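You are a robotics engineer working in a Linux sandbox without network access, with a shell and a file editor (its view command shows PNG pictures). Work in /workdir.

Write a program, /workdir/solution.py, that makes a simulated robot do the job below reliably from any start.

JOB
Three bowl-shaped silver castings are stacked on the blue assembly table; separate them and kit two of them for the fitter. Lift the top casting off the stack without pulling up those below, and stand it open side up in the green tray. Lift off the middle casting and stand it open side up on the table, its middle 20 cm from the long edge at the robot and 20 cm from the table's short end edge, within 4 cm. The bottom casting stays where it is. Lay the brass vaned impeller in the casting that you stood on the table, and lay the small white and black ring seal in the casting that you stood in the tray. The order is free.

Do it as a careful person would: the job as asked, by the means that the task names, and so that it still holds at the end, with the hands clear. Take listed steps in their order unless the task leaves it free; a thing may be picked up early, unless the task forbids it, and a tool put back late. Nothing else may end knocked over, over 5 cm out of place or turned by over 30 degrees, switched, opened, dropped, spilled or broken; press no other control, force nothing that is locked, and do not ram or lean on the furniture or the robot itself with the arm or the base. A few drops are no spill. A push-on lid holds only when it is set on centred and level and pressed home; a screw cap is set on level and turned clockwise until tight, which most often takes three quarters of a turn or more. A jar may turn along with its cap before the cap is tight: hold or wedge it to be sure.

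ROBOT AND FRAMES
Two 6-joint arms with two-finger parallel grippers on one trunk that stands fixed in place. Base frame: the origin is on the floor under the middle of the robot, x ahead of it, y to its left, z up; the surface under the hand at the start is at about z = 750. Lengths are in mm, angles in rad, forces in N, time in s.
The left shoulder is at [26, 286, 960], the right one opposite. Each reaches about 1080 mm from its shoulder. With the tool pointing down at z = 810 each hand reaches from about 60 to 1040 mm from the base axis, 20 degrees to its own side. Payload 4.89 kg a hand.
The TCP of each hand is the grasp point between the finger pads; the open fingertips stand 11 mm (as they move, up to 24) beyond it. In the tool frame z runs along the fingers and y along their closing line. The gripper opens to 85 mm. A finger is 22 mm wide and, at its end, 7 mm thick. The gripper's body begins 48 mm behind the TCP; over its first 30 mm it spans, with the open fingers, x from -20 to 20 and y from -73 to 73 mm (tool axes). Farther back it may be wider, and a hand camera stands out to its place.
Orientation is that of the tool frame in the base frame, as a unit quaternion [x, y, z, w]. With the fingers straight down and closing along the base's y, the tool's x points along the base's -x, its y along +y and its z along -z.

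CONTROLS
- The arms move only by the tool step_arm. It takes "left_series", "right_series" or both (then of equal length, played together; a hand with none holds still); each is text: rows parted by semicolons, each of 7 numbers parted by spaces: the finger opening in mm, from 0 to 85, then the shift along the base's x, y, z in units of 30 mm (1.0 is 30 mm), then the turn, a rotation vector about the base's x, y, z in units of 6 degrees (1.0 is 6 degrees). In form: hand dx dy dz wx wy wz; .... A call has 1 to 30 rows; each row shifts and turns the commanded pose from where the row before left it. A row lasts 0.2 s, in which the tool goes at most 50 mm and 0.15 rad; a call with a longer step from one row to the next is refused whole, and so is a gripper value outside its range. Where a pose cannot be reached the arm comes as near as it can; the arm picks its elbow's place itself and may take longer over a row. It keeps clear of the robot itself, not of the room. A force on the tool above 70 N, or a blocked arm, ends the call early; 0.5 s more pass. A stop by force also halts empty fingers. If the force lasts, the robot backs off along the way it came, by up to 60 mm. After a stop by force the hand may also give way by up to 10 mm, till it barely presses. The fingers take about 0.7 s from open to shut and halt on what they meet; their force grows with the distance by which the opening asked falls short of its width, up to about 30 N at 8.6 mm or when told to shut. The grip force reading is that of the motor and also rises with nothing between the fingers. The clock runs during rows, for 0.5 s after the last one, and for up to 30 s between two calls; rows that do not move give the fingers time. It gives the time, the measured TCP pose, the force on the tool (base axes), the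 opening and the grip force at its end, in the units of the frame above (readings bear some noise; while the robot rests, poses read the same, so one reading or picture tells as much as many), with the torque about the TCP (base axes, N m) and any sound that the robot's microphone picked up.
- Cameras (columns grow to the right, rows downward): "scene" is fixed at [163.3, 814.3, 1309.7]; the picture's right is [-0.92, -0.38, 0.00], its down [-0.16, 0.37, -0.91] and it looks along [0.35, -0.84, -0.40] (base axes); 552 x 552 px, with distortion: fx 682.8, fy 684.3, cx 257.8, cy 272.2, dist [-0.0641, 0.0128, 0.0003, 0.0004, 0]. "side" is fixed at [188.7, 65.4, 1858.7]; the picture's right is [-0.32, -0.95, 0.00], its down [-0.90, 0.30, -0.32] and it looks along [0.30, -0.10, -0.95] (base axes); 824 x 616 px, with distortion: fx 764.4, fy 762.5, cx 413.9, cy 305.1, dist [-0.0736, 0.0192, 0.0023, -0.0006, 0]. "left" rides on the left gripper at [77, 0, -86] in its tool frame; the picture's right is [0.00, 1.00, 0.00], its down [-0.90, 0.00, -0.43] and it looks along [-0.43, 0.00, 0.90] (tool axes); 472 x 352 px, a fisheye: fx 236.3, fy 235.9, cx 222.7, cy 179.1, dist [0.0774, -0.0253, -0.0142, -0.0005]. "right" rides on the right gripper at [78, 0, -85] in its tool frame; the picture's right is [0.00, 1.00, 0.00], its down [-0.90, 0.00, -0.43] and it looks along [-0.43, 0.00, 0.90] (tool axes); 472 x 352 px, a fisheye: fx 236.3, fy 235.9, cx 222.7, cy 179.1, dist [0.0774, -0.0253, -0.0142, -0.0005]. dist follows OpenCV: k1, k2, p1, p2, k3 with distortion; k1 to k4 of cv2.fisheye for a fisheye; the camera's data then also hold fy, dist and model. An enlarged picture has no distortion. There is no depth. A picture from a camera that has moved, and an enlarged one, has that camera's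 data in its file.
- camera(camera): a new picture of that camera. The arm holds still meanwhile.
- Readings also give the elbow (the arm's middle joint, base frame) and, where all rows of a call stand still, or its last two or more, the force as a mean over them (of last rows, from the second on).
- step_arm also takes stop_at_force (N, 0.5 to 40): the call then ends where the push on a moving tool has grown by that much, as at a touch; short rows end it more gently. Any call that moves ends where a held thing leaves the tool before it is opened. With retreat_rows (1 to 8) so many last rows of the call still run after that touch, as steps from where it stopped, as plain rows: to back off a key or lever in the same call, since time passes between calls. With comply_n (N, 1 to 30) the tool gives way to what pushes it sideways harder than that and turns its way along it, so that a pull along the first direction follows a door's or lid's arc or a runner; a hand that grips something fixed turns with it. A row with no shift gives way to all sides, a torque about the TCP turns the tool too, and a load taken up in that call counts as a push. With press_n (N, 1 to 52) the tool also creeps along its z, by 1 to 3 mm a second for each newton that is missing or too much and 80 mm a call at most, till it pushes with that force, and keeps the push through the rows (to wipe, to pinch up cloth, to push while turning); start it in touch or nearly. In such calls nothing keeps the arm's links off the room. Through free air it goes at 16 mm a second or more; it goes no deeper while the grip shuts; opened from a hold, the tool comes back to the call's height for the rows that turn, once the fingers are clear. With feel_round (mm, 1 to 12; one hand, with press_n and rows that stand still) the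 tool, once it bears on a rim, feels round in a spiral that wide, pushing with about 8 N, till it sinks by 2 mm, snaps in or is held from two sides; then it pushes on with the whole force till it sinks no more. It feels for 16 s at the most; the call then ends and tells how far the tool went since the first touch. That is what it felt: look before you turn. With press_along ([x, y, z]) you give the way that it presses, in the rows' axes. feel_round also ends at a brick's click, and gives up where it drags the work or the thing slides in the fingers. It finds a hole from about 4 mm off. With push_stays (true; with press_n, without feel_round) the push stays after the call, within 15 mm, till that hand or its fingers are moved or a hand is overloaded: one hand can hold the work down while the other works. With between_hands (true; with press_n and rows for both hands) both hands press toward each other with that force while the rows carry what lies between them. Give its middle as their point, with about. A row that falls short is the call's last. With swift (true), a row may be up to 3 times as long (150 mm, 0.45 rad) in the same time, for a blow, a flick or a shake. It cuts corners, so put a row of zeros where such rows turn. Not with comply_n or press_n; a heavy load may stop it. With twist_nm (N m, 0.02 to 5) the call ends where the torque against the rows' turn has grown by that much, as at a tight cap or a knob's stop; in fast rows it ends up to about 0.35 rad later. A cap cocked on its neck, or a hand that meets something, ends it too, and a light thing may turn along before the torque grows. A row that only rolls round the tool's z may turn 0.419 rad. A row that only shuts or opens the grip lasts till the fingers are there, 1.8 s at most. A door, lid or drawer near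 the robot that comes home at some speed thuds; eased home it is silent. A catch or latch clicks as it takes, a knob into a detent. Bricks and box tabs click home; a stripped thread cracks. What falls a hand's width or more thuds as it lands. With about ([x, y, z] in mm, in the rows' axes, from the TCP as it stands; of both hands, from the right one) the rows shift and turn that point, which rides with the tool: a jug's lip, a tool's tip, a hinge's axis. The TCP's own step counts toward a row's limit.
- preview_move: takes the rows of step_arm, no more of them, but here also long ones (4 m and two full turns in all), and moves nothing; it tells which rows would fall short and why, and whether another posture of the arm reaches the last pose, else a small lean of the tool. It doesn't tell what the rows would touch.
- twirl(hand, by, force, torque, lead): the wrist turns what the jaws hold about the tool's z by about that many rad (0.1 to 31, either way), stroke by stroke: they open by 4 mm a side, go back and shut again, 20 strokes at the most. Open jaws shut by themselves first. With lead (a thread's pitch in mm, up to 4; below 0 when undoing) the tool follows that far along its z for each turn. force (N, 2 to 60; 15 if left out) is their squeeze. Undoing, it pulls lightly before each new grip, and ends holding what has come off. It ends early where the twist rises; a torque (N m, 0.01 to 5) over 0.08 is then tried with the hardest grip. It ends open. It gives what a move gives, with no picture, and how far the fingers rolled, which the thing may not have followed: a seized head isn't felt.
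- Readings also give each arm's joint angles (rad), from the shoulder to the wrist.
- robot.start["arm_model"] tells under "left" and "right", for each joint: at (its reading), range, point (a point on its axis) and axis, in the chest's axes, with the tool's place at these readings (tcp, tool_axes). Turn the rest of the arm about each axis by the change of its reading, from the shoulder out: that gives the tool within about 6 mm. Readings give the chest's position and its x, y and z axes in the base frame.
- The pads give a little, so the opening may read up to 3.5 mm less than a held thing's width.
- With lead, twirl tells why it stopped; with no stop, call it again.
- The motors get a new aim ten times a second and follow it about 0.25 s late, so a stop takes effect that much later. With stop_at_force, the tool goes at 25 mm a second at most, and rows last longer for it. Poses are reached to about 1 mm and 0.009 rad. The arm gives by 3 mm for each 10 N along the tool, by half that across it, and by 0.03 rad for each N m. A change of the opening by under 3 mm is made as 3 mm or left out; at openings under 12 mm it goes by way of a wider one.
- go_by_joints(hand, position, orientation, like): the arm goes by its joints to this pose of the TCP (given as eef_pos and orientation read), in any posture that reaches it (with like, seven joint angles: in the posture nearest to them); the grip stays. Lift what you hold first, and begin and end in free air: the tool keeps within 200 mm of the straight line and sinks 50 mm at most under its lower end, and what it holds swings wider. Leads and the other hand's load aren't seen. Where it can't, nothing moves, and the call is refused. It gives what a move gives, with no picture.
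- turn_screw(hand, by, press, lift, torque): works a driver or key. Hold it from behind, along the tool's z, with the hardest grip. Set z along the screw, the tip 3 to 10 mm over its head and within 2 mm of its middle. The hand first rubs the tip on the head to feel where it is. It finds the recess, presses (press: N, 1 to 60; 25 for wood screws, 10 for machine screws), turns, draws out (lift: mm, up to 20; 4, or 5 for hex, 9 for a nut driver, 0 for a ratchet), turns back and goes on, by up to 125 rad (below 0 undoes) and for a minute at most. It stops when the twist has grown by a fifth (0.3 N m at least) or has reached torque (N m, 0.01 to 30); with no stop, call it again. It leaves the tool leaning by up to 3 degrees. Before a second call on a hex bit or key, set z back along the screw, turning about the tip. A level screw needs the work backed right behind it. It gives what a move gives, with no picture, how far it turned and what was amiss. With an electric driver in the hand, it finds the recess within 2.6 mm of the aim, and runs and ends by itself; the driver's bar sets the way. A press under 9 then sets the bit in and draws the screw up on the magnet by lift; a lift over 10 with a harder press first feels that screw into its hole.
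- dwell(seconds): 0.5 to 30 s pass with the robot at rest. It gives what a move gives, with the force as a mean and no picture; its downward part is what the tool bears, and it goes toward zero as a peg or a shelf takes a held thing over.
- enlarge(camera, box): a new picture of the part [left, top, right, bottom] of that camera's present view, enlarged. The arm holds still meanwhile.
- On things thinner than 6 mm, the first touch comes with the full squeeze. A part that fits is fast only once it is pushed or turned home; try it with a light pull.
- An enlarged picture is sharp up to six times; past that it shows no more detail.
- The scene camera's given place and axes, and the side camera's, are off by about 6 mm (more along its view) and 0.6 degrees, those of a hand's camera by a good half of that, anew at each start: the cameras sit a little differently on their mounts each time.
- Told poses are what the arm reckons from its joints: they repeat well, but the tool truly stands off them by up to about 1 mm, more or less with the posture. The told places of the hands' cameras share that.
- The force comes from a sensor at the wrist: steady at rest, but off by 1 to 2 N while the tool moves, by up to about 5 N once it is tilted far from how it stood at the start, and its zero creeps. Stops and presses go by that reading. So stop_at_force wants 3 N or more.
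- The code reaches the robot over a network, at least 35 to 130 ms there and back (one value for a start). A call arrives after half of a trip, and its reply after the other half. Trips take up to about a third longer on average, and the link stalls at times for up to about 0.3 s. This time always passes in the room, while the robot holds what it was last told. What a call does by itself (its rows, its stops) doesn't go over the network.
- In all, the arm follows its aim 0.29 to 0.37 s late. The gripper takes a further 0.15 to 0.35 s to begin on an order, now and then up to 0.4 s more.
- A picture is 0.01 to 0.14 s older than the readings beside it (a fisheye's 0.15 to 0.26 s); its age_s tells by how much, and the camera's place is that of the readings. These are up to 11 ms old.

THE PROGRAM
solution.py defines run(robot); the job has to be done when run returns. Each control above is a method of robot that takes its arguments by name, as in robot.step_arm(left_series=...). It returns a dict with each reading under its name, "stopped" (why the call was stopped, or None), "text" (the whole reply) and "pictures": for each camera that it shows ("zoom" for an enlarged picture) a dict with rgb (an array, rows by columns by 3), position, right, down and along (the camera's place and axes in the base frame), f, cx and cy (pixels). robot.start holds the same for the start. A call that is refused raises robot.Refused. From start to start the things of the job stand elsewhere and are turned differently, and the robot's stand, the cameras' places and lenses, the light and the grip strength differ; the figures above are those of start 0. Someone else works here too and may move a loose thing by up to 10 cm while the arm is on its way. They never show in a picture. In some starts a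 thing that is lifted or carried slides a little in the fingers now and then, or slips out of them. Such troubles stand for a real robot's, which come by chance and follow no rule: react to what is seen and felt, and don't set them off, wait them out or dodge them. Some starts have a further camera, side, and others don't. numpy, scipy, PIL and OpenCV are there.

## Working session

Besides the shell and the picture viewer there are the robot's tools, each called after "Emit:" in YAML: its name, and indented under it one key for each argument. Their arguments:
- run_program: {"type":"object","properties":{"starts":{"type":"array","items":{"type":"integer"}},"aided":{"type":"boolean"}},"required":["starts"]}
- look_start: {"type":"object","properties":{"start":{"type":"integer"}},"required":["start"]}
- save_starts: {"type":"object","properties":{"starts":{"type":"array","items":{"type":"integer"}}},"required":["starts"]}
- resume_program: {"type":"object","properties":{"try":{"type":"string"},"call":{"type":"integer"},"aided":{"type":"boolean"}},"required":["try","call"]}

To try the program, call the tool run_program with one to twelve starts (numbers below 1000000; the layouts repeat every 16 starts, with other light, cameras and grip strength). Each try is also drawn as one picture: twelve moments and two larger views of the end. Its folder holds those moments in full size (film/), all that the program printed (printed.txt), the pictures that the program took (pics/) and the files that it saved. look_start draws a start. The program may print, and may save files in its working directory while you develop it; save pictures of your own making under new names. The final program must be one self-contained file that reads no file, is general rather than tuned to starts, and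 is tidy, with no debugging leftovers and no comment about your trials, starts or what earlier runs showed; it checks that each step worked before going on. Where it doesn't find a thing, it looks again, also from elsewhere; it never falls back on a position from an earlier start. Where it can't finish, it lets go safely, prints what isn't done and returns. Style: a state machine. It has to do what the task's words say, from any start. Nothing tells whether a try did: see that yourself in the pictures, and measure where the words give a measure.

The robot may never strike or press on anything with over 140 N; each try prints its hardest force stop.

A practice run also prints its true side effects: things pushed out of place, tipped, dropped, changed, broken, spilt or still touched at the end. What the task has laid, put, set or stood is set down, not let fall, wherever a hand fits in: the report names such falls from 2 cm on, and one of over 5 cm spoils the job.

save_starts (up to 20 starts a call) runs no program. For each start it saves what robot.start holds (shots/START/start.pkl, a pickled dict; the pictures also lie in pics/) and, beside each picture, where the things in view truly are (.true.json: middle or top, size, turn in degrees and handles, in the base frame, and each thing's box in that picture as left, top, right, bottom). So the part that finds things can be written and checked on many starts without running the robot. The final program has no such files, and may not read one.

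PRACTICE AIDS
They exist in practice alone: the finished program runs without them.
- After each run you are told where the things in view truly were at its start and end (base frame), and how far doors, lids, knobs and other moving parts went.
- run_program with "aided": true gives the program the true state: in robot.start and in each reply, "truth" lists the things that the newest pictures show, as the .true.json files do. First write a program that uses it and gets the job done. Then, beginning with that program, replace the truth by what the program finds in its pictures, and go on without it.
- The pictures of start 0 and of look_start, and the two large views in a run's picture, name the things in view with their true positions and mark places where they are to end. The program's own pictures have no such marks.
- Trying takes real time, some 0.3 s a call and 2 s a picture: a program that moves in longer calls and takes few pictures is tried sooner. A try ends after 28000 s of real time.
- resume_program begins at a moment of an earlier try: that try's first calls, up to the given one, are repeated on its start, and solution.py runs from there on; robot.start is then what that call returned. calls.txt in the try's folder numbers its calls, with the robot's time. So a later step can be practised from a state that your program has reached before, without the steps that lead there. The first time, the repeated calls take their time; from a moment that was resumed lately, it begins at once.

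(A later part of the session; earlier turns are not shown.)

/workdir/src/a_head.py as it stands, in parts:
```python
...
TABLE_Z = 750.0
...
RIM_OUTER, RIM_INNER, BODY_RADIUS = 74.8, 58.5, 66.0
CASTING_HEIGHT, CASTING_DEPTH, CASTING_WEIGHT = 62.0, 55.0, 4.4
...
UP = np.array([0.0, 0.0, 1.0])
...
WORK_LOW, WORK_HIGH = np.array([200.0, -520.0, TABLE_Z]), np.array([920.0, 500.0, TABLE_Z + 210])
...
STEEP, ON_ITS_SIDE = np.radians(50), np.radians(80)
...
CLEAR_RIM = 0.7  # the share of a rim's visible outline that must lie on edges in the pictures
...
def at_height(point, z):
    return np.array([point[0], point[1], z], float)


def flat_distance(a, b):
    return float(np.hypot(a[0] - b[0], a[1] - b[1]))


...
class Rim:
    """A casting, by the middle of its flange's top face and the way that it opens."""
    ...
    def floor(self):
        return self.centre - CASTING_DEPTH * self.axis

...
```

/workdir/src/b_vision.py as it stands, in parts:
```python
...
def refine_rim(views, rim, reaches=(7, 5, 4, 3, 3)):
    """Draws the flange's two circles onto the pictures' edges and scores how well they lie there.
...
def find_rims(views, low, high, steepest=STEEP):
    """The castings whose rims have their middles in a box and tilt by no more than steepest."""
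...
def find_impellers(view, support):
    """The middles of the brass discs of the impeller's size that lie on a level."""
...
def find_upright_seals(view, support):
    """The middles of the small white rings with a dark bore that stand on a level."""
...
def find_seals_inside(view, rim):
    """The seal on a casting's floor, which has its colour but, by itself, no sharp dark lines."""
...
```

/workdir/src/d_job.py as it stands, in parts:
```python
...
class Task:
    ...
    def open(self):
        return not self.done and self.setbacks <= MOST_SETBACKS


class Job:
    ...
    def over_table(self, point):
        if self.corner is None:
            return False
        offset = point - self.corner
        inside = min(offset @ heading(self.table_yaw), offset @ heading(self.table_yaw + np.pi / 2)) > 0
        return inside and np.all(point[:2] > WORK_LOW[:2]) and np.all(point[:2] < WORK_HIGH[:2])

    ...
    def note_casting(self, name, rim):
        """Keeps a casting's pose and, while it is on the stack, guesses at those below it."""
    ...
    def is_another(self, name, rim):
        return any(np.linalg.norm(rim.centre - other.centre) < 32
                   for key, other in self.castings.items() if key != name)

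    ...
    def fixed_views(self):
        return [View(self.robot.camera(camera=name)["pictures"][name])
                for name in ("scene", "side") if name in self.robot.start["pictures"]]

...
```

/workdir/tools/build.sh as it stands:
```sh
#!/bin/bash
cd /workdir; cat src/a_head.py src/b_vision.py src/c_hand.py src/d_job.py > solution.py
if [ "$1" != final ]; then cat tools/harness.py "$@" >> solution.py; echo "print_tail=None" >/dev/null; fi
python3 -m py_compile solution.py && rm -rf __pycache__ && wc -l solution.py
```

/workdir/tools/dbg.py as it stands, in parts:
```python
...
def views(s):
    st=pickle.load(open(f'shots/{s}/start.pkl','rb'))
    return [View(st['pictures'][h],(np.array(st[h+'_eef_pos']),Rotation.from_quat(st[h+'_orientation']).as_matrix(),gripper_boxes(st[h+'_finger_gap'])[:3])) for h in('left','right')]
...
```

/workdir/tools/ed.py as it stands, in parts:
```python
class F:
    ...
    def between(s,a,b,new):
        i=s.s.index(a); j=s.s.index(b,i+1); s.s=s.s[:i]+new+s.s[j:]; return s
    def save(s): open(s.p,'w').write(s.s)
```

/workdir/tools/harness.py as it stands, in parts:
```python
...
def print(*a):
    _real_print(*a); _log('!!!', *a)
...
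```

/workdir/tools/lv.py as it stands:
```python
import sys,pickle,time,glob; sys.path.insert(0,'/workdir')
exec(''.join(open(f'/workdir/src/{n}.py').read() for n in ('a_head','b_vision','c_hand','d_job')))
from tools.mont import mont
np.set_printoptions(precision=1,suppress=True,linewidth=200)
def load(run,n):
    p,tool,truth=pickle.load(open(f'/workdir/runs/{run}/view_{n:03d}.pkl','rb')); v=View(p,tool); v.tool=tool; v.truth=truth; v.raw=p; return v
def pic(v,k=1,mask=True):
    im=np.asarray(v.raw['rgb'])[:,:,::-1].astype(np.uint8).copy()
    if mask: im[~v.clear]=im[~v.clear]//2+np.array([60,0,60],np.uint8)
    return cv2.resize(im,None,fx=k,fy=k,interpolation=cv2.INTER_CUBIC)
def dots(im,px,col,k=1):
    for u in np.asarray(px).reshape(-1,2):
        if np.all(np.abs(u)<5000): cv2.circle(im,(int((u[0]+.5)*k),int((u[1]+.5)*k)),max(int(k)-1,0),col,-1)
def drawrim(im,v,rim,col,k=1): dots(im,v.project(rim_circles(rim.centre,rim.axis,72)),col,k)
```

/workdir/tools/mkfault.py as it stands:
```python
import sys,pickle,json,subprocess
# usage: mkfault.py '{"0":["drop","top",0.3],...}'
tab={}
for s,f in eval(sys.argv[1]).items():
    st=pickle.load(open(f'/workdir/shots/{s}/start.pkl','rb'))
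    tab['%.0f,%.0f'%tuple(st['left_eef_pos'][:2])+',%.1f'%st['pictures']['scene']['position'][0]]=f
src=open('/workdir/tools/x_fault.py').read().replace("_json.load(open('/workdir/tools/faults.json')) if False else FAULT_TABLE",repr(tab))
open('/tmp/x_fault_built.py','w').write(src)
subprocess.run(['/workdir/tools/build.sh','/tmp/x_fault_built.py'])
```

Emit:
run_program:
  starts: [0,2,4,5,8,9,11,13,14,16,18,20]
  aided: true

```text
start 0: the program ran to its end; ended at 241 s after 127 calls; force stops 0; side effects: impeller was dropped, not set down; brass impeller was let fall 6 cm into its place; picture: runs/013_start0/film.png
truly, at the start (base frame, mm): volute casting middle [517.0, -45.0, 897.0], turned -96.0 degrees; finished tray top [654.0, 247.0, 754.0], turned 116.0 degrees; volute casting middle [522.0, -54.0, 841.0], turned -90.0 degrees; brass impeller middle [363.0, -347.0, 758.0], turned 146.0 degrees; shaft seal middle [476.0, 73.0, 759.0], turned 120.0 degrees; cable hank middle [815.0, 336.0, 1135.0], turned -90.0 degrees; finished tray middle [654.0, 247.0, 770.0], turned 116.0 degrees; volute casting middle [520.0, -50.0, 781.0], turned -90.0 degrees; cable hank middle [815.0, 461.0, 1155.0], turned -90.0 degrees; submersible pump middle [427.0, 489.0, 904.0], turned -84.0 degrees
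truly, at the end (base frame, mm): volute casting middle [645.0, 243.0, 785.0], turned -114.0 degrees; finished tray top [654.0, 247.0, 754.0], turned 116.0 degrees; volute casting middle [498.0, -269.0, 781.0], turned -120.0 degrees; line end top [550.0, -100.0, 750.0], turned -90.0 degrees; brass impeller middle [496.0, -272.0, 766.0], turned 143.0 degrees; shaft seal middle [646.0, 257.0, 771.0], turned 67.0 degrees; submersible pump middle [427.0, 489.0, 904.0], turned -84.0 degrees; submersible pump middle [429.0, 583.0, 890.0], turned -94.0 degrees; cable hank middle [815.0, 336.0, 1135.0], turned -90.0 degrees; cable hank middle [815.0, 461.0, 1155.0], turned -90.0 degrees; submersible pump middle [633.0, 532.0, 921.0], turned -96.0 degrees
CARRY_PART (impeller): injected drop
GRIP_PART (impeller): there is no room for the fingers round the part
done: stand the top casting in the tray
done: stand the middle casting on its spot
done: lay the impeller in the casting on the table
done: lay the seal in the casting in the tray

start 2: the program ran to its end; ended at 460 s after 199 calls; force stops 0; side effects: casting was pushed out of place; casting was dropped, not set down; volute casting was let fall 12 cm into its place; picture: runs/013_start2/film.png
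truly, at the start (base frame, mm): volute casting middle [517.0, -45.0, 897.0], turned -96.0 degrees; finished tray top [739.0, 153.0, 754.0], turned 79.0 degrees; volute casting middle [522.0, -54.0, 841.0], turned -90.0 degrees; brass impeller middle [365.0, 93.0, 758.0], turned 78.0 degrees; shaft seal middle [341.0, -11.0, 759.0], turned -90.0 degrees; cable hank middle [815.0, 336.0, 1135.0], turned -90.0 degrees; cable hank middle [815.0, 461.0, 1155.0], turned -90.0 degrees; submersible pump middle [427.0, 489.0, 904.0], turned -84.0 degrees; submersible pump middle [633.0, 532.0, 921.0], turned -96.0 degrees; finished tray middle [739.0, 153.0, 770.0], turned 79.0 degrees; cable hank middle [815.0, 586.0, 1175.0], turned -90.0 degrees; volute casting middle [520.0, -50.0, 781.0], turned -90.0 degrees; submersible pump middle [429.0, 583.0, 890.0], turned -94.0 degrees
truly, at the end (base frame, mm): volute casting middle [631.0, -25.0, 781.0], turned -170.0 degrees; finished tray top [739.0, 153.0, 754.0], turned 79.0 degrees; volute casting middle [727.0, 150.0, 785.0], turned -90.0 degrees; line end top [550.0, -100.0, 750.0], turned -90.0 degrees; brass impeller middle [495.0, -266.0, 766.0], turned 76.0 degrees; shaft seal middle [725.0, 165.0, 771.0], turned 169.0 degrees; submersible pump middle [427.0, 489.0, 904.0], turned -84.0 degrees; submersible pump middle [429.0, 583.0, 890.0], turned -94.0 degrees; cable hank middle [815.0, 336.0, 1135.0], turned -90.0 degrees; cable hank middle [815.0, 461.0, 1155.0], turned -90.0 degrees; submersible pump middle [633.0, 532.0, 921.0], turned -96.0 degrees; volute casting middle [496.0, -266.0, 781.0], turned -46.0 degrees
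CARRY_CASTING (top): injected drop
FIND_CASTING (top): the top casting is not where it was
FIND_CASTING (top): the top casting is not where it was
GRIP_PART (seal): the fingers shut to 0 mm, which is not the seal
done: stand the top casting in the tray
done: stand the middle casting on its spot
done: lay the impeller in the casting on the table
done: lay the seal in the casting in the tray

start 4: the program ran to its end; ended at 275 s after 138 calls; force stops 0; side effects: none; picture: runs/013_start4/film.png
truly, at the start (base frame, mm): volute casting middle [567.0, 5.0, 897.0], turned -96.0 degrees; finished tray top [470.0, 286.0, 754.0], turned -114.0 degrees; volute casting middle [572.0, -4.0, 841.0], turned -90.0 degrees; brass impeller middle [406.0, -230.0, 758.0], turned -4.0 degrees; shaft seal middle [426.0, 2.0, 759.0], turned -85.0 degrees; cable hank middle [865.0, 386.0, 1135.0], turned -90.0 degrees; finished tray middle [470.0, 286.0, 770.0], turned -114.0 degrees; volute casting middle [570.0, 0.0, 781.0], turned -90.0 degrees; cable hank middle [865.0, 511.0, 1155.0], turned -90.0 degrees; submersible pump middle [477.0, 539.0, 904.0], turned -84.0 degrees
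truly, at the end (base frame, mm): volute casting middle [459.0, 258.0, 785.0], turned -94.0 degrees; finished tray top [470.0, 286.0, 754.0], turned -114.0 degrees; volute casting middle [550.0, -222.0, 781.0], turned -118.0 degrees; line end top [600.0, -50.0, 750.0], turned -90.0 degrees; brass impeller middle [548.0, -221.0, 766.0], turned -5.0 degrees; shaft seal middle [459.0, 269.0, 771.0], turned 177.0 degrees; submersible pump middle [477.0, 539.0, 904.0], turned -84.0 degrees; submersible pump middle [479.0, 633.0, 890.0], turned -94.0 degrees; finished tray middle [470.0, 286.0, 770.0], turned -114.0 degrees
CARRY_PART (seal): injected drop
done: stand the top casting in the tray
done: stand the middle casting on its spot
done: lay the impeller in the casting on the table
done: lay the seal in the casting in the tray

start 5: the program ran to its end; ended at 279 s after 142 calls; force stops 0; side effects: casting was dropped, not set down; volute casting was let fall 6 cm into its place; picture: runs/013_start5/film.png
truly, at the start (base frame, mm): volute casting middle [567.0, 55.0, 897.0], turned -96.0 degrees; finished tray top [682.0, 289.0, 754.0], turned 96.0 degrees; volute casting middle [572.0, 46.0, 841.0], turned -90.0 degrees; brass impeller middle [438.0, 66.0, 758.0], turned 90.0 degrees; shaft seal middle [418.0, 173.0, 759.0], turned 99.0 degrees; volute casting middle [570.0, 50.0, 781.0], turned -90.0 degrees; submersible pump middle [477.0, 589.0, 904.0], turned -84.0 degrees; cable hank middle [865.0, 436.0, 1135.0], turned -90.0 degrees
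truly, at the end (base frame, mm): volute casting middle [672.0, 287.0, 785.0], turned -119.0 degrees; finished tray top [682.0, 289.0, 754.0], turned 96.0 degrees; volute casting middle [550.0, -167.0, 781.0], turned -118.0 degrees; line end top [600.0, 0.0, 750.0], turned -90.0 degrees; brass impeller middle [547.0, -167.0, 766.0], turned 90.0 degrees; shaft seal middle [670.0, 300.0, 771.0], turned 102.0 degrees; submersible pump middle [477.0, 589.0, 904.0], turned -84.0 degrees
CARRY_CASTING (top): injected drop
done: stand the top casting in the tray
done: stand the middle casting on its spot
done: lay the impeller in the casting on the table
done: lay the seal in the casting in the tray

start 8: the program ran to its end; ended at 364 s after 191 calls; force stops 0; side effects: shaft seal was let fall 5 cm into its place; picture: runs/013_start8/film.png
truly, at the start (base frame, mm): volute casting middle [517.0, 5.0, 897.0], turned -96.0 degrees; finished tray top [695.0, 356.0, 754.0], turned 26.0 degrees; volute casting middle [522.0, -4.0, 841.0], turned -90.0 degrees; line end top [550.0, -50.0, 750.0], turned -90.0 degrees; brass impeller middle [374.0, -226.0, 758.0], turned 168.0 degrees; shaft seal middle [397.0, 39.0, 759.0], turned -89.0 degrees; cable hank middle [815.0, 386.0, 1135.0], turned -90.0 degrees; volute casting middle [520.0, 0.0, 781.0], turned -90.0 degrees; cable hank middle [815.0, 511.0, 1155.0], turned -90.0 degrees
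truly, at the end (base frame, mm): volute casting middle [667.0, 350.0, 785.0], turned -129.0 degrees; finished tray top [695.0, 356.0, 754.0], turned 26.0 degrees; volute casting middle [501.0, -219.0, 781.0], turned -120.0 degrees; line end top [550.0, -50.0, 750.0], turned -90.0 degrees; brass impeller middle [498.0, -220.0, 766.0], turned 165.0 degrees; shaft seal middle [541.0, 24.0, 767.0], turned -63.0 degrees; submersible pump middle [427.0, 539.0, 904.0], turned -84.0 degrees; cable hank middle [815.0, 386.0, 1135.0], turned -90.0 degrees; submersible pump middle [429.0, 633.0, 890.0], turned -94.0 degrees; cable hank middle [815.0, 511.0, 1155.0], turned -90.0 degrees
GRIP_PART (impeller): stopped in row 7 (right hand): the held thing left the tool; the commanded pose is now the measured one
CARRY_PART (seal): injected drop
FIND_PART (seal): the seal is not where it was
FIND_PART (seal): the seal is not where it was
FIND_PART (seal): the seal is not where it was
FIND_PART (seal): the seal is not where it was
FIND_PART (seal): the seal is not where it was
FIND_PART (seal): the seal is not where it was
done: stand the top casting in the tray
done: stand the middle casting on its spot
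done: lay the impeller in the casting on the table
NOT DONE: lay the seal in the casting in the tray

start 9: the program ran to its end; ended at 318 s after 156 calls; force stops 0; side effects: none; picture: runs/013_start9/film.png
truly, at the start (base frame, mm): volute casting middle [467.0, -45.0, 897.0], turned -96.0 degrees; finished tray top [394.0, 236.0, 754.0], turned 29.0 degrees; volute casting middle [472.0, -54.0, 841.0], turned -90.0 degrees; brass impeller middle [305.0, -180.0, 758.0], turned 120.0 degrees; shaft seal middle [292.0, 2.0, 759.0], turned 88.0 degrees; cable hank middle [765.0, 336.0, 1135.0], turned -90.0 degrees; volute casting middle [470.0, -50.0, 781.0], turned -90.0 degrees; finished tray middle [394.0, 236.0, 770.0], turned 29.0 degrees; cable hank middle [765.0, 461.0, 1155.0], turned -90.0 degrees
truly, at the end (base frame, mm): volute casting middle [364.0, 228.0, 785.0], turned -125.0 degrees; finished tray top [394.0, 236.0, 754.0], turned 29.0 degrees; volute casting middle [450.0, -268.0, 781.0], turned -118.0 degrees; line end top [500.0, -100.0, 750.0], turned -90.0 degrees; brass impeller middle [448.0, -268.0, 766.0], turned 119.0 degrees; shaft seal middle [364.0, 242.0, 771.0], turned 51.0 degrees; submersible pump middle [377.0, 489.0, 904.0], turned -84.0 degrees; cable hank middle [765.0, 336.0, 1135.0], turned -90.0 degrees; cable hank middle [765.0, 461.0, 1155.0], turned -90.0 degrees; submersible pump middle [379.0, 583.0, 890.0], turned -94.0 degrees; submersible pump middle [583.0, 532.0, 921.0], turned -96.0 degrees
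CARRY_PART (seal): injected drop
done: stand the top casting in the tray
done: stand the middle casting on its spot
done: lay the impeller in the casting on the table
done: lay the seal in the casting in the tray

start 11: the program ran to its end; ended at 524 s after 284 calls; force stops 0; side effects: seal tipped; picture: runs/013_start11/film.png
truly, at the start (base frame, mm): volute casting middle [567.0, 5.0, 897.0], turned -96.0 degrees; finished tray top [740.0, 196.0, 754.0], turned -4.0 degrees; volute casting middle [572.0, -4.0, 841.0], turned -90.0 degrees; line end top [600.0, -50.0, 750.0], turned -90.0 degrees; brass impeller middle [415.0, -219.0, 758.0], turned 24.0 degrees; shaft seal middle [391.0, 162.0, 759.0], turned -106.0 degrees; cable hank middle [865.0, 386.0, 1135.0], turned -90.0 degrees
truly, at the end (base frame, mm): volute casting middle [710.0, 203.0, 785.0], turned -75.0 degrees; finished tray top [740.0, 196.0, 754.0], turned -4.0 degrees; volute casting middle [550.0, -219.0, 781.0], turned -117.0 degrees; line end top [600.0, -50.0, 750.0], turned -90.0 degrees; brass impeller middle [547.0, -220.0, 766.0], turned 23.0 degrees; shaft seal middle [644.0, 156.0, 766.0], turned -74.0 degrees; submersible pump middle [477.0, 539.0, 904.0], turned -84.0 degrees; submersible pump middle [479.0, 633.0, 890.0], turned -94.0 degrees
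CARRY_PART (seal): injected drop
FIND_PART (seal): the seal is not where it was
FIND_PART (seal): the seal is not where it was
FIND_PART (seal): the seal is not where it was
FIND_PART (seal): the seal is not where it was
FIND_PART (seal): the seal is not where it was
FIND_PART (seal): the seal is not where it was
done: stand the top casting in the tray
done: stand the middle casting on its spot
done: lay the impeller in the casting on the table
NOT DONE: lay the seal in the casting in the tray

start 13: the program ran to its end; ended at 278 s after 140 calls; force stops 0; side effects: impeller was dropped, not set down; brass impeller was let fall 6 cm into its place; picture: runs/013_start13/film.png
truly, at the start (base frame, mm): volute casting middle [567.0, -45.0, 897.0], turned -96.0 degrees; finished tray top [769.0, 205.0, 754.0], turned -165.0 degrees; volute casting middle [572.0, -54.0, 841.0], turned -90.0 degrees; line end top [600.0, -100.0, 750.0], turned -90.0 degrees; brass impeller middle [425.0, -317.0, 758.0], turned 95.0 degrees; shaft seal middle [410.0, -11.0, 759.0], turned -170.0 degrees; cable hank middle [865.0, 336.0, 1135.0], turned -90.0 degrees; volute casting middle [570.0, -50.0, 781.0], turned -90.0 degrees; finished tray middle [769.0, 205.0, 770.0], turned -165.0 degrees; cable hank middle [865.0, 461.0, 1155.0], turned -90.0 degrees; submersible pump middle [477.0, 489.0, 904.0], turned -84.0 degrees
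truly, at the end (base frame, mm): volute casting middle [741.0, 196.0, 785.0], turned -143.0 degrees; finished tray top [769.0, 205.0, 754.0], turned -165.0 degrees; volute casting middle [549.0, -266.0, 781.0], turned -120.0 degrees; line end top [600.0, -100.0, 750.0], turned -90.0 degrees; brass impeller middle [578.0, -50.0, 766.0], turned 98.0 degrees; shaft seal middle [741.0, 212.0, 771.0], turned 121.0 degrees; submersible pump middle [477.0, 489.0, 904.0], turned -84.0 degrees; submersible pump middle [479.0, 583.0, 890.0], turned -94.0 degrees
CARRY_PART (impeller): injected drop
GRIP_PART (impeller): there is no room for the fingers round the part
GRIP_PART (impeller): there is no room for the fingers round the part
GRIP_PART (impeller): there is no room for the fingers round the part
GRIP_PART (impeller): there is no room for the fingers round the part
GRIP_PART (impeller): there is no room for the fingers round the part
GRIP_PART (impeller): there is no room for the fingers round the part
GRIP_PART (seal): the fingers shut to 0 mm, which is not the seal
done: stand the top casting in the tray
done: stand the middle casting on its spot
NOT DONE: lay the impeller in the casting on the table
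done: lay the seal in the casting in the tray

start 14: the program ran to its end; ended at 245 s after 125 calls; force stops 0; side effects: none; picture: runs/013_start14/film.png
truly, at the start (base frame, mm): volute casting middle [517.0, 5.0, 897.0], turned -96.0 degrees; finished tray top [619.0, 244.0, 754.0], turned 15.0 degrees; volute casting middle [522.0, -4.0, 841.0], turned -90.0 degrees; brass impeller middle [352.0, -156.0, 758.0], turned -7.0 degrees; shaft seal middle [363.0, 220.0, 759.0], turned 129.0 degrees; cable hank middle [815.0, 386.0, 1135.0], turned -90.0 degrees; finished tray middle [619.0, 244.0, 770.0], turned 15.0 degrees; volute casting middle [520.0, 0.0, 781.0], turned -90.0 degrees; submersible pump middle [427.0, 539.0, 904.0], turned -84.0 degrees; cable hank middle [815.0, 511.0, 1155.0], turned -90.0 degrees; submersible pump middle [633.0, 582.0, 921.0], turned -96.0 degrees
truly, at the end (base frame, mm): volute casting middle [587.0, 241.0, 785.0], turned -139.0 degrees; finished tray top [619.0, 244.0, 754.0], turned 15.0 degrees; volute casting middle [504.0, -216.0, 781.0], turned -118.0 degrees; line end top [550.0, -50.0, 750.0], turned -90.0 degrees; brass impeller middle [503.0, -216.0, 766.0], turned -8.0 degrees; shaft seal middle [586.0, 254.0, 771.0], turned 59.0 degrees; submersible pump middle [427.0, 539.0, 904.0], turned -84.0 degrees; submersible pump middle [429.0, 633.0, 890.0], turned -94.0 degrees; cable hank middle [815.0, 386.0, 1135.0], turned -90.0 degrees; cable hank middle [815.0, 511.0, 1155.0], turned -90.0 degrees
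CARRY_CASTING (top): the left hand did not get to [ 604. -184.  898.]
done: stand the top casting in the tray
done: stand the middle casting on its spot
done: lay the impeller in the casting on the table
done: lay the seal in the casting in the tray

start 16: the program ran to its end; ended at 280 s after 141 calls; force stops 0; side effects: none; picture: runs/013_start16/film.png
truly, at the start (base frame, mm): volute casting middle [517.0, -45.0, 897.0], turned -96.0 degrees; finished tray top [654.0, 247.0, 754.0], turned 116.0 degrees; volute casting middle [522.0, -54.0, 841.0], turned -90.0 degrees; brass impeller middle [363.0, -347.0, 758.0], turned 146.0 degrees; shaft seal middle [476.0, 73.0, 759.0], turned 120.0 degrees; volute casting middle [520.0, -50.0, 781.0], turned -90.0 degrees; cable hank middle [815.0, 336.0, 1135.0], turned -90.0 degrees
truly, at the end (base frame, mm): volute casting middle [647.0, 243.0, 785.0], turned -115.0 degrees; finished tray top [654.0, 247.0, 754.0], turned 116.0 degrees; volute casting middle [501.0, -270.0, 781.0], turned -58.0 degrees; line end top [550.0, -100.0, 750.0], turned -90.0 degrees; brass impeller middle [498.0, -270.0, 766.0], turned 145.0 degrees; shaft seal middle [646.0, 257.0, 771.0], turned 69.0 degrees; submersible pump middle [427.0, 489.0, 904.0], turned -84.0 degrees; submersible pump middle [429.0, 583.0, 890.0], turned -94.0 degrees; cable hank middle [815.0, 336.0, 1135.0], turned -90.0 degrees; cable hank middle [815.0, 461.0, 1155.0], turned -90.0 degrees; submersible pump middle [633.0, 532.0, 921.0], turned -96.0 degrees
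CARRY_CASTING (middle): injected drop
done: stand the top casting in the tray
done: stand the middle casting on its spot
done: lay the impeller in the casting on the table
done: lay the seal in the casting in the tray

start 18: the program ran to its end; ended at 235 s after 118 calls; force stops 0; side effects: none; picture: runs/013_start18/film.png
truly, at the start (base frame, mm): volute casting middle [517.0, -45.0, 897.0], turned -96.0 degrees; finished tray top [739.0, 153.0, 754.0], turned 79.0 degrees; volute casting middle [522.0, -54.0, 841.0], turned -90.0 degrees; brass impeller middle [365.0, 93.0, 758.0], turned 78.0 degrees; shaft seal middle [341.0, -11.0, 759.0], turned -90.0 degrees; cable hank middle [815.0, 336.0, 1135.0], turned -90.0 degrees; submersible pump middle [427.0, 489.0, 904.0], turned -84.0 degrees; cable hank middle [815.0, 461.0, 1155.0], turned -90.0 degrees; finished tray middle [739.0, 153.0, 770.0], turned 79.0 degrees; submersible pump middle [633.0, 532.0, 921.0], turned -96.0 degrees; volute casting middle [520.0, -50.0, 781.0], turned -90.0 degrees; submersible pump middle [429.0, 583.0, 890.0], turned -94.0 degrees
truly, at the end (base frame, mm): volute casting middle [732.0, 124.0, 785.0], turned -168.0 degrees; finished tray top [739.0, 153.0, 754.0], turned 79.0 degrees; volute casting middle [500.0, -265.0, 781.0], turned -120.0 degrees; line end top [550.0, -100.0, 750.0], turned -90.0 degrees; brass impeller middle [499.0, -265.0, 766.0], turned 77.0 degrees; shaft seal middle [732.0, 138.0, 771.0], turned -180.0 degrees; submersible pump middle [427.0, 489.0, 904.0], turned -84.0 degrees; submersible pump middle [429.0, 583.0, 890.0], turned -94.0 degrees; cable hank middle [815.0, 336.0, 1135.0], turned -90.0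 degrees; cable hank middle [815.0, 461.0, 1155.0], turned -90.0 degrees; submersible pump middle [633.0, 532.0, 921.0], turned -96.0 degrees
CARRY_CASTING (top): the left hand did not get to [ 660. -154.  896.]
done: stand the top casting in the tray
done: stand the middle casting on its spot
done: lay the impeller in the casting on the table
done: lay the seal in the casting in the tray

start 20: the program ran to its end; ended at 423 s after 241 calls; force stops 0; side effects: brass impeller was let fall 3 cm into its place; picture: runs/013_start20/film.png
truly, at the start (base frame, mm): volute casting middle [567.0, 5.0, 897.0], turned -96.0 degrees; finished tray top [470.0, 286.0, 754.0], turned -114.0 degrees; volute casting middle [572.0, -4.0, 841.0], turned -90.0 degrees; brass impeller middle [406.0, -230.0, 758.0], turned -4.0 degrees; shaft seal middle [426.0, 2.0, 759.0], turned -85.0 degrees; volute casting middle [570.0, 0.0, 781.0], turned -90.0 degrees; finished tray middle [470.0, 286.0, 770.0], turned -114.0 degrees; cable hank middle [865.0, 386.0, 1135.0], turned -90.0 degrees
truly, at the end (base frame, mm): volute casting middle [456.0, 257.0, 785.0], turned -93.0 degrees; finished tray top [470.0, 286.0, 754.0], turned -114.0 degrees; volute casting middle [549.0, -218.0, 781.0], turned -120.0 degrees; line end top [600.0, -50.0, 750.0], turned -90.0 degrees; brass impeller middle [551.0, -178.0, 788.0], turned -6.0 degrees; shaft seal middle [455.0, 271.0, 771.0], turned -150.0 degrees; submersible pump middle [477.0, 539.0, 904.0], turned -84.0 degrees; submersible pump middle [479.0, 633.0, 890.0], turned -94.0 degrees; finished tray middle [470.0, 286.0, 770.0], turned -114.0 degrees
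CARRY_PART (impeller): injected drop
FIND_PART (impeller): the impeller is not where it was
FIND_PART (impeller): the impeller is not where it was
FIND_PART (impeller): the impeller is not where it was
FIND_PART (impeller): the impeller is not where it was
FIND_PART (impeller): the impeller is not where it was
not found: impeller
GRIP_PART (seal): the fingers shut to 0 mm, which is not the seal
done: stand the top casting in the tray
done: stand the middle casting on its spot
NOT DONE: lay the impeller in the casting on the table
done: lay the seal in the casting in the tray
```

```bash
cd /workdir; awk '/FAULT dropped/{p=1} /> FIND_CASTING middle/{p=0} p' runs/013_start5/log.txt | cut -c1-130 | grep -v -E 'gap 8[45]|find_' | sed -E 's/ vol:572.*//' | head -40; echo; awk '/FAULT dropped/{p=1} p' runs/013_start8/log.txt | grep -E 'cam|seal' | sed -E 's/vol:[^ ]+ //g; s/bra:[^ ]+//; s/fin:[^ ]+//' | cut -c1-170 | head -22;  echo; awk '/FAULT dropped/{p=1} p' runs/013_start11/log.txt | grep -E 'cam|seal' | sed -E 's/vol:[^ ]+ //g; s/bra:[^ ]+//; s/fin:[^ ]+//' | cut -c1-170 | grep -v '\[\]$' | head -18
```

```text
FAULT dropped
!!! CARRY_CASTING (top): injected drop
  > RECOVER top t43
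      #23 t44.0 l [666.6 220.2 863.6] F [-0.3, 0.1, 0.1] gap 0.0  
  > SURVEY top t44
      #24 t47.7 l [ 400.   379.2 1189.9] F [0.2, -0.4, -0.2] gap 0.0  
      #26 cam right vol:670,277,785/0
      #30 cam left vol:670,277,785/0
      #32 cam left vol:670,277,785/0
  > CHOOSE top t65
  > FIND_CASTING top t65
      #34 cam left vol:670,277,785/0
      #36 cam left vol:670,277,785/0
  > GRIP_CASTING top t74
      #37 t76.3 l [621.5 208.6 924.7] F [0.0, 0.6, 0.5] gap 44.4  
      #38 t80.0 l [655.8 201.3 869.2] F [-1.1, 0.1, 0.2] gap 44.4  
      #39 cam left vol:670,277,785/0
    track_rim(1) 0.0s: [668.9 276.5 815.8] tilt 0.3 score 0.96 err [-1.1 -0.4 -0.1]
      #40 t85.4 l [657.8 217.  793.8] F [-0.5, 0.5, 0.0] gap 44.4 5.0 
      #41 t86.7 l [657.8 217.  793.8] F [-0.6, 0.4, 0.4] gap 44.4  
      #42 t88.5 l [657.7 217.  793.8] F [-1.0, 0.5, 0.1] gap 14.8  
      #43 t90.8 l [657.4 216.9 815.4] F [-0.6, 0.6, -4.5] gap 14.4  
      #44 t92.1 l [657.5 216.9 815.9] F [-0.5, 0.3, -4.7] gap 14.4  
  > CARRY_CASTING top t92
      #45 cam left vol:672,276,806/1
    track_rim(1) 0.7s: [672.1 276.3 836.4] tilt 1.4 score 0.94 err [-0.5 -0.1 -0.6]
      #46 t94.9 l [656.  228.7 858.3] F [-0.3, 0.0, -4.2] gap 14.4  
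      #47 cam left vol:672,288,849/0
    track_rim(1) 0.0s: [670.9 287.7 879.6] tilt 0.1 score 0.94 err [-1.  -0.2 -0.4]
  > STAND_CASTING top t95
      #48 t96.9 l [656.  228.6 858.3] F [-0.4, 0.0, -4.0] gap 14.4  
      #49 t100.4 l [655.9 228.5 805.6] F [-0.7, -0.2, -3.7] gap 14.4 4.0 
      #50 t102.8 l [655.6 228.4 794. ] F [-0.9, 0.1, -2.0] gap 14.4 4.0 stopped in row 9 (left hand): the force on the tool change
      #51 t104.1 l [655.7 228.5 794. ] F [-1.0, -0.2, -2.6] gap 14.4  
      #52 t105.5 l [655.7 228.5 794. ] F [-0.7, 0.4, 0.4] gap 14.4  
      #53 t106.8 l [655.7 228.5 794. ] F [-0.6, 0.6, 0.5] gap 14.4  
      #54 t109.5 l [655.7 228.5 794. ] F [-0.7, -0.1, 0.7] gap 38.0  
      #55 t112.2 l [652.  213.  862.7] F [-0.5, 0.3, 0.1] gap 38.0  
  > CHECK_CASTING top t112
      #58 cam left vol:672,287,785/0

!!! CARRY_PART (seal): injected drop
  > RECOVER seal t241
  > SURVEY seal t242
      #127 cam right  sha:541,24,767/0
      #131 cam left  sha:541,24,767/0 vol:525,5,781/0
    find_seals(1) 0.2s: [(array([541.7,  22.1, 750. ]), 0.38, array([ 0.7, -1.9, -8. ]))]
    find_seals_inside(1) 0.0s: [(array([541.5,  30.3, 755.5]), array([ 0.5,  6.3, -2.5]))]
  > CHOOSE seal t256
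  > FIND_PART seal t256
      #133 cam left  sha:541,24,767/0 
    find_seals(1) 0.1s: [(array([541.9,  24.6, 750. ]), 0.22, array([ 0.9,  0.6, -8. ]))]
    find_seals_inside(1) 0.0s: []
    find_seals_inside(1) 0.0s: []
!!! FIND_PART (seal): the seal is not where it was
  > RECOVER seal t259
  > SURVEY seal t261
      #137 cam right  sha:541,24,767/0
      #140 cam left  sha:541,24,767/0 vol:525,5,781/0
    find_seals(1) 0.2s: [(array([541.7,  21.5, 750. ]), 0.31, array([ 0.7, -2.5, -8. ]))]
    find_seals_inside(1) 0.0s: [(array([540. ,  32.1, 757.3]), array([-1. ,  8.1, -0.7]))]
  > CHOOSE seal t272
  > FIND_PART seal t272

!!! CARRY_PART (seal): injected drop
  > RECOVER seal t205
  > SURVEY seal t206
      #110 cam right  sha:644,156,766/90
      #114 cam left  sha:644,156,766/90 vol:570,0,781/0
      #116 cam left  sha:644,156,766/90 
      #119 cam right  sha:644,156,766/90 vol:570,0,781/0
      #121 cam right  sha:644,156,766/90 vol:570,0,781/0
      #124 cam left  sha:644,156,766/90
      #127 cam right  sha:644,156,766/90
      #128 cam scene  sha:644,156,766/90
      #129 cam side  sha:644,156,766/90
    find_seals(1) 0.5s: [(array([873.3, 465.5, 750. ]), 0.1, array([229.3, 309.5,  -7. ]))]
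  > CHOOSE seal t243
  > FIND_PART seal t248
      #132 cam left  sha:644,156,766/90 
!!! FIND_PART (seal): the seal is not where it was
  > RECOVER seal t252
```

```bash
cd /workdir; awk '/FAULT dropped/{p=1} /> GRIP_CASTING/{if(p)exit} p' runs/013_start2/log.txt | grep -E 'cam|rims|>|!!!' | sed -E 's/ sha:[^ ]+//; s/bra:[^ ]+//; s/fin:[^ ]+//; s/ err \[[^]]*\]//g' | cut -c1-190 | head -40
```

```text
!!! CARRY_CASTING (top): injected drop
  > RECOVER top t42
  > SURVEY top t43
      #26 cam right vol:634,-66,816/79 vol:518,-65,838/14  vol:518,-51,781/0
      #30 cam left vol:634,-66,816/79 vol:518,-65,838/14  vol:518,-51,781/0
    find_rims(2) 2.2s: ['[515.5 -58.4 871. ] tilt 14.1 score 0.94']
    find_rims(1) 2.0s: ['[522.2 -50.3 852. ] tilt 10.1 score 0.87', '[ 430.7 -478.1  947.5] tilt 84.2 score 0.30']
    find_rims(1) 1.9s: ['[515.5 -59.1 868.5] tilt 15.5 score 0.91']
      #32 cam left vol:634,-66,816/79 vol:518,-65,838/14  vol:518,-51,781/0 
    find_rims(2) 2.1s: ['[515.8 -58.6 869.4] tilt 14.7 score 0.92']
    find_rims(1) 1.8s: ['[515.5 -59.1 868.5] tilt 15.5 score 0.91']
    find_rims(1) 1.8s: ['[515.8 -52.7 866.9] tilt 41.4 score 0.78']
      #35 cam right vol:634,-66,816/79 vol:518,-65,838/14  vol:518,-51,781/0
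    find_rims(2) 2.2s: ['[516.4 -57.6 870.1] tilt 13.6 score 0.96']
    find_rims(1) 1.9s: ['[515.8 -52.7 866.9] tilt 41.4 score 0.78']
    find_rims(1) 2.0s: ['[516.5 -57.2 870.3] tilt 13.7 score 0.98']
      #37 cam right vol:634,-66,816/79 vol:518,-65,838/14  vol:518,-51,781/0
    find_rims(2) 2.2s: ['[516.3 -57.4 868.8] tilt 13.1 score 0.97']
    find_rims(1) 2.0s: ['[516.5 -57.2 870.3] tilt 13.7 score 0.98']
    find_rims(1) 2.0s: ['[544.8 -73.5 815.3] tilt 19.4 score 0.68', '[649.3 -78.  827.3] tilt 9.8 score 0.60']
  > CHOOSE top t85
  > FIND_CASTING top t95
      #40 cam left vol:634,-66,816/79 vol:518,-65,838/14  vol:518,-51,781/0 
    find_rims(1) 0.5s: ['[624.3 -58.2 765.9] tilt 50.2 score 0.42', '[553.5 -68.7 881.7] tilt 51.3 score 0.23']
!!! FIND_CASTING (top): the top casting is not where it was
  > RECOVER top t99
  > SURVEY top t101
      #44 cam right vol:634,-66,816/79 vol:518,-65,838/14  vol:518,-51,781/0
      #47 cam left vol:634,-66,816/79 vol:518,-65,838/14  vol:518,-51,781/0
    find_rims(2) 2.3s: ['[515.7 -58.4 871. ] tilt 14.0 score 0.96']
    find_rims(1) 1.9s: ['[516.9 -58.  869.7] tilt 13.5 score 0.97']
    find_rims(1) 1.9s: ['[515.6 -59.1 869. ] tilt 15.4 score 0.94']
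      #49 cam left vol:634,-66,816/79 vol:518,-65,838/14  vol:518,-51,781/0 
    find_rims(2) 2.2s: ['[515.6 -58.7 869.2] tilt 14.7 score 0.94']
    find_rims(1) 1.9s: ['[515.6 -59.1 869. ] tilt 15.4 score 0.94']
    find_rims(1) 1.9s: ['[516.2 -60.3 864.8] tilt 16.1 score 0.97']
      #52 cam right vol:634,-66,816/79 vol:518,-65,838/14  vol:518,-51,781/0
    find_rims(2) 2.2s: ['[516.1 -57.8 869.8] tilt 13.8 score 0.97']
    find_rims(1) 1.9s: ['[516.2 -60.3 864.8] tilt 16.1 score 0.97']
    find_rims(1) 2.0s: ['[514.9 -67.1 867.7] tilt 34.6 score 0.76']
```

```bash
cd /workdir; cat > /tmp/t.py <<'EOF'
exec(open('/workdir/tools/lv.py').read())
import os,re
from multiprocessing import Pool
def one(f):
    run=f.split('/')[-2]; n=int(f[-7:-4]); v=load(run,n); out=[]
    if not v.fisheye: return out
    seal=[np.array(t['centre']) for t in v.truth if t['name']=='shaft seal']
    for t in v.truth:
        if t['name']=='volute casting' and t['tilt']<2 and t['centre'][2]<790:
            c=np.array(t['centre'])+[0,0,31]
            if np.linalg.norm(c-v.origin)>520: continue
            r=refine_rim([v],Rim(c,UP))
            if r.score<=CLEAR_RIM: continue
            has=bool(seal) and flat_distance(seal[0],c)<55 and seal[0][2]<785
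            held=v.tool is not None and len(v.tool[2])>4 and False
            up=[(p,s) for p,s in find_upright_seals(v,r.floor[2]) if flat_distance(p,r.floor)<48]
            dk=find_seals_inside(v,r)
            out.append((run,n,has,max([s for p,s in up],default=0),bool(dk),np.linalg.norm(c-v.origin), flat_distance(up[0][0],seal[0]) if up and seal else -1, flat_distance(dk[0][0],seal[0]) if dk and seal else -1))
    return out
fs=sorted(glob.glob('/workdir/runs/01[123]_*/view_*.pkl'))
with Pool(os.cpu_count()) as p: R=[x for o in p.map(one,fs,8) for x in o]
pickle.dump(R,open('/tmp/R.pkl','wb'))
neg=[r for r in R if not r[2]]; pos=[r for r in R if r[2]]
print(len(neg),len(pos))
print('neg upright>0',sorted([(round(r[3],2),r[0],r[1],round(r[6])) for r in neg if r[3]>0],reverse=True)[:14])
print('neg dark',[(r[0],r[1],round(r[7])) for r in neg if r[4]][:14])
print('pos: dark',sum(r[4] for r in pos),'upright',sum(r[3]>0 for r in pos),'either',sum(r[4] or r[3]>0 for r in pos))
print('pos missed by dark',[(r[0],r[1],round(r[3],2),round(r[5])) for r in pos if not r[4]][:30])
print('err up',np.percentile([r[6] for r in pos if r[3]>0],[50,90,100]),'dark',np.percentile([r[7] for r in pos if r[4]],[50,90,100]))
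EOF
nproc; time python3 /tmp/t.py
```

```text
2
1236 89
neg upright>0 []
neg dark [('012_start2', 89, 209)]
pos: dark 89 upright 53 either 89
pos missed by dark []
err up [1.6 3.3 4.3] dark [ 4.8  6.4 11.4]
real	1m47.156s
user	3m3.803s
sys	0m26.066s
```

```bash
cd /workdir; cat > /tmp/e4.py <<'EOF'
import sys; sys.path.insert(0,'/workdir')
from tools.ed import F
a=F('a_head')
a.sub('''                     [[-18, half, back], [18, half + 20, tip - 37]],
                     [[-14, half, back], [14, half + 32, tip - 45]],
''','''                     [[-15, half, back], [15, half + 20, tip - 37]],
                     [[-15, half, back], [15, half + 32, tip - 46.5]],
''').save()
b=F('b_vision')
b.sub('''    """The seal on a casting's floor, which has its colour but, by itself, no sharp dark lines."""
''','''    """The seal on a casting's floor: as a white ring or, where the floor is as bright, by its dark lines."""
''')
b.sub('''    brightness = view.rgb.mean(2)
''','''    if rings := on_floor(find_upright_seals(view, rim.floor[2]), rim):
        return rings
    brightness = view.rgb.mean(2)
''')
b.sub('''def find_seals_inside(view, rim):''','''def on_floor(sightings, rim):
    return [(foot, score) for foot, score in sightings if flat_distance(foot, rim.floor) < RIM_INNER - 10]


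def find_seals_inside(view, rim):''')
b.sub('''    return [found for found in find_impellers(view, rim.floor[2]) if flat_distance(found[0], rim.floor) < RIM_INNER]''','''    return on_floor(find_impellers(view, rim.floor[2]), rim)''')
b.save()
f=F('d_job')
f.sub('''        return any(np.linalg.norm(rim.centre - other.centre) < 32
''','''        return any(flat_distance(rim.centre, other.centre) < RIM_OUTER and abs(rim.centre[2] - other.centre[2]) < 28
''')
f.between('''            low = at_height(WORK_LOW''','''        for name in self.lost & set(self.parts):''','''            if rim := next((rim for rim in self.rims_on_table(views) if not self.is_another(name, rim)), None):
                self.note_casting(name, rim)
''')
f.sub('''    def spot_things(self, views, least_score):''','''    def rims_on_table(self, views):
        """Yields the castings in the newest two views. Once the stack is known, one may have fallen off it."""
        low = at_height(WORK_LOW, TABLE_Z + CASTING_HEIGHT * (1 if self.castings else 2) - 5)
        least = CLEAR_RIM if self.castings or len(views) < 4 else 0.5
        yield from (rim for rim in find_rims(views[-2:], low, WORK_HIGH) if rim.score > least and self.over_table(rim.centre))
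        for view in views[-2:] if self.castings else []:
            yield from (rim for rim in find_rims([view], low, WORK_HIGH, ON_ITS_SIDE)
                        if rim.score > 0.8 and rim.tilt > STEEP and self.over_table(rim.centre))

    def spot_things(self, views):''')
f.sub('self.spot_things(views, 0.7 if count < 3 else 0.55)','self.spot_things(views)').sub('self.spot_things(self.fixed_views(), 0.7)','self.spot_things(self.fixed_views())')
f.sub('([0], [0, -6, 6], [10])','([0], [-8, -4, 0, 4, 8], [10])').sub('''                if room > 1:''','''                if room > 0.7:''')
f.save()
EOF
python3 /tmp/e4.py; python3 tools/mkfault.py '{0:["dropat","impeller",["middle",0,0,75,0]],2:["dropat","impeller",["middle",6,-3,75,0]],4:["dropat","seal",["spot",-60,130,25,65]],5:["dropat","seal",["spot",-90,140,30,-65]],8:["dropat","seal",["bottom",25,20,60,40]],9:["dropat","seal",["bottom",-35,10,60,0]],13:["dropat","impeller",["middle",-20,92,40,0]],20:["dropat","seal",["tray",-30,-130,40,0]]}'
```

```text
1492 solution.py
```

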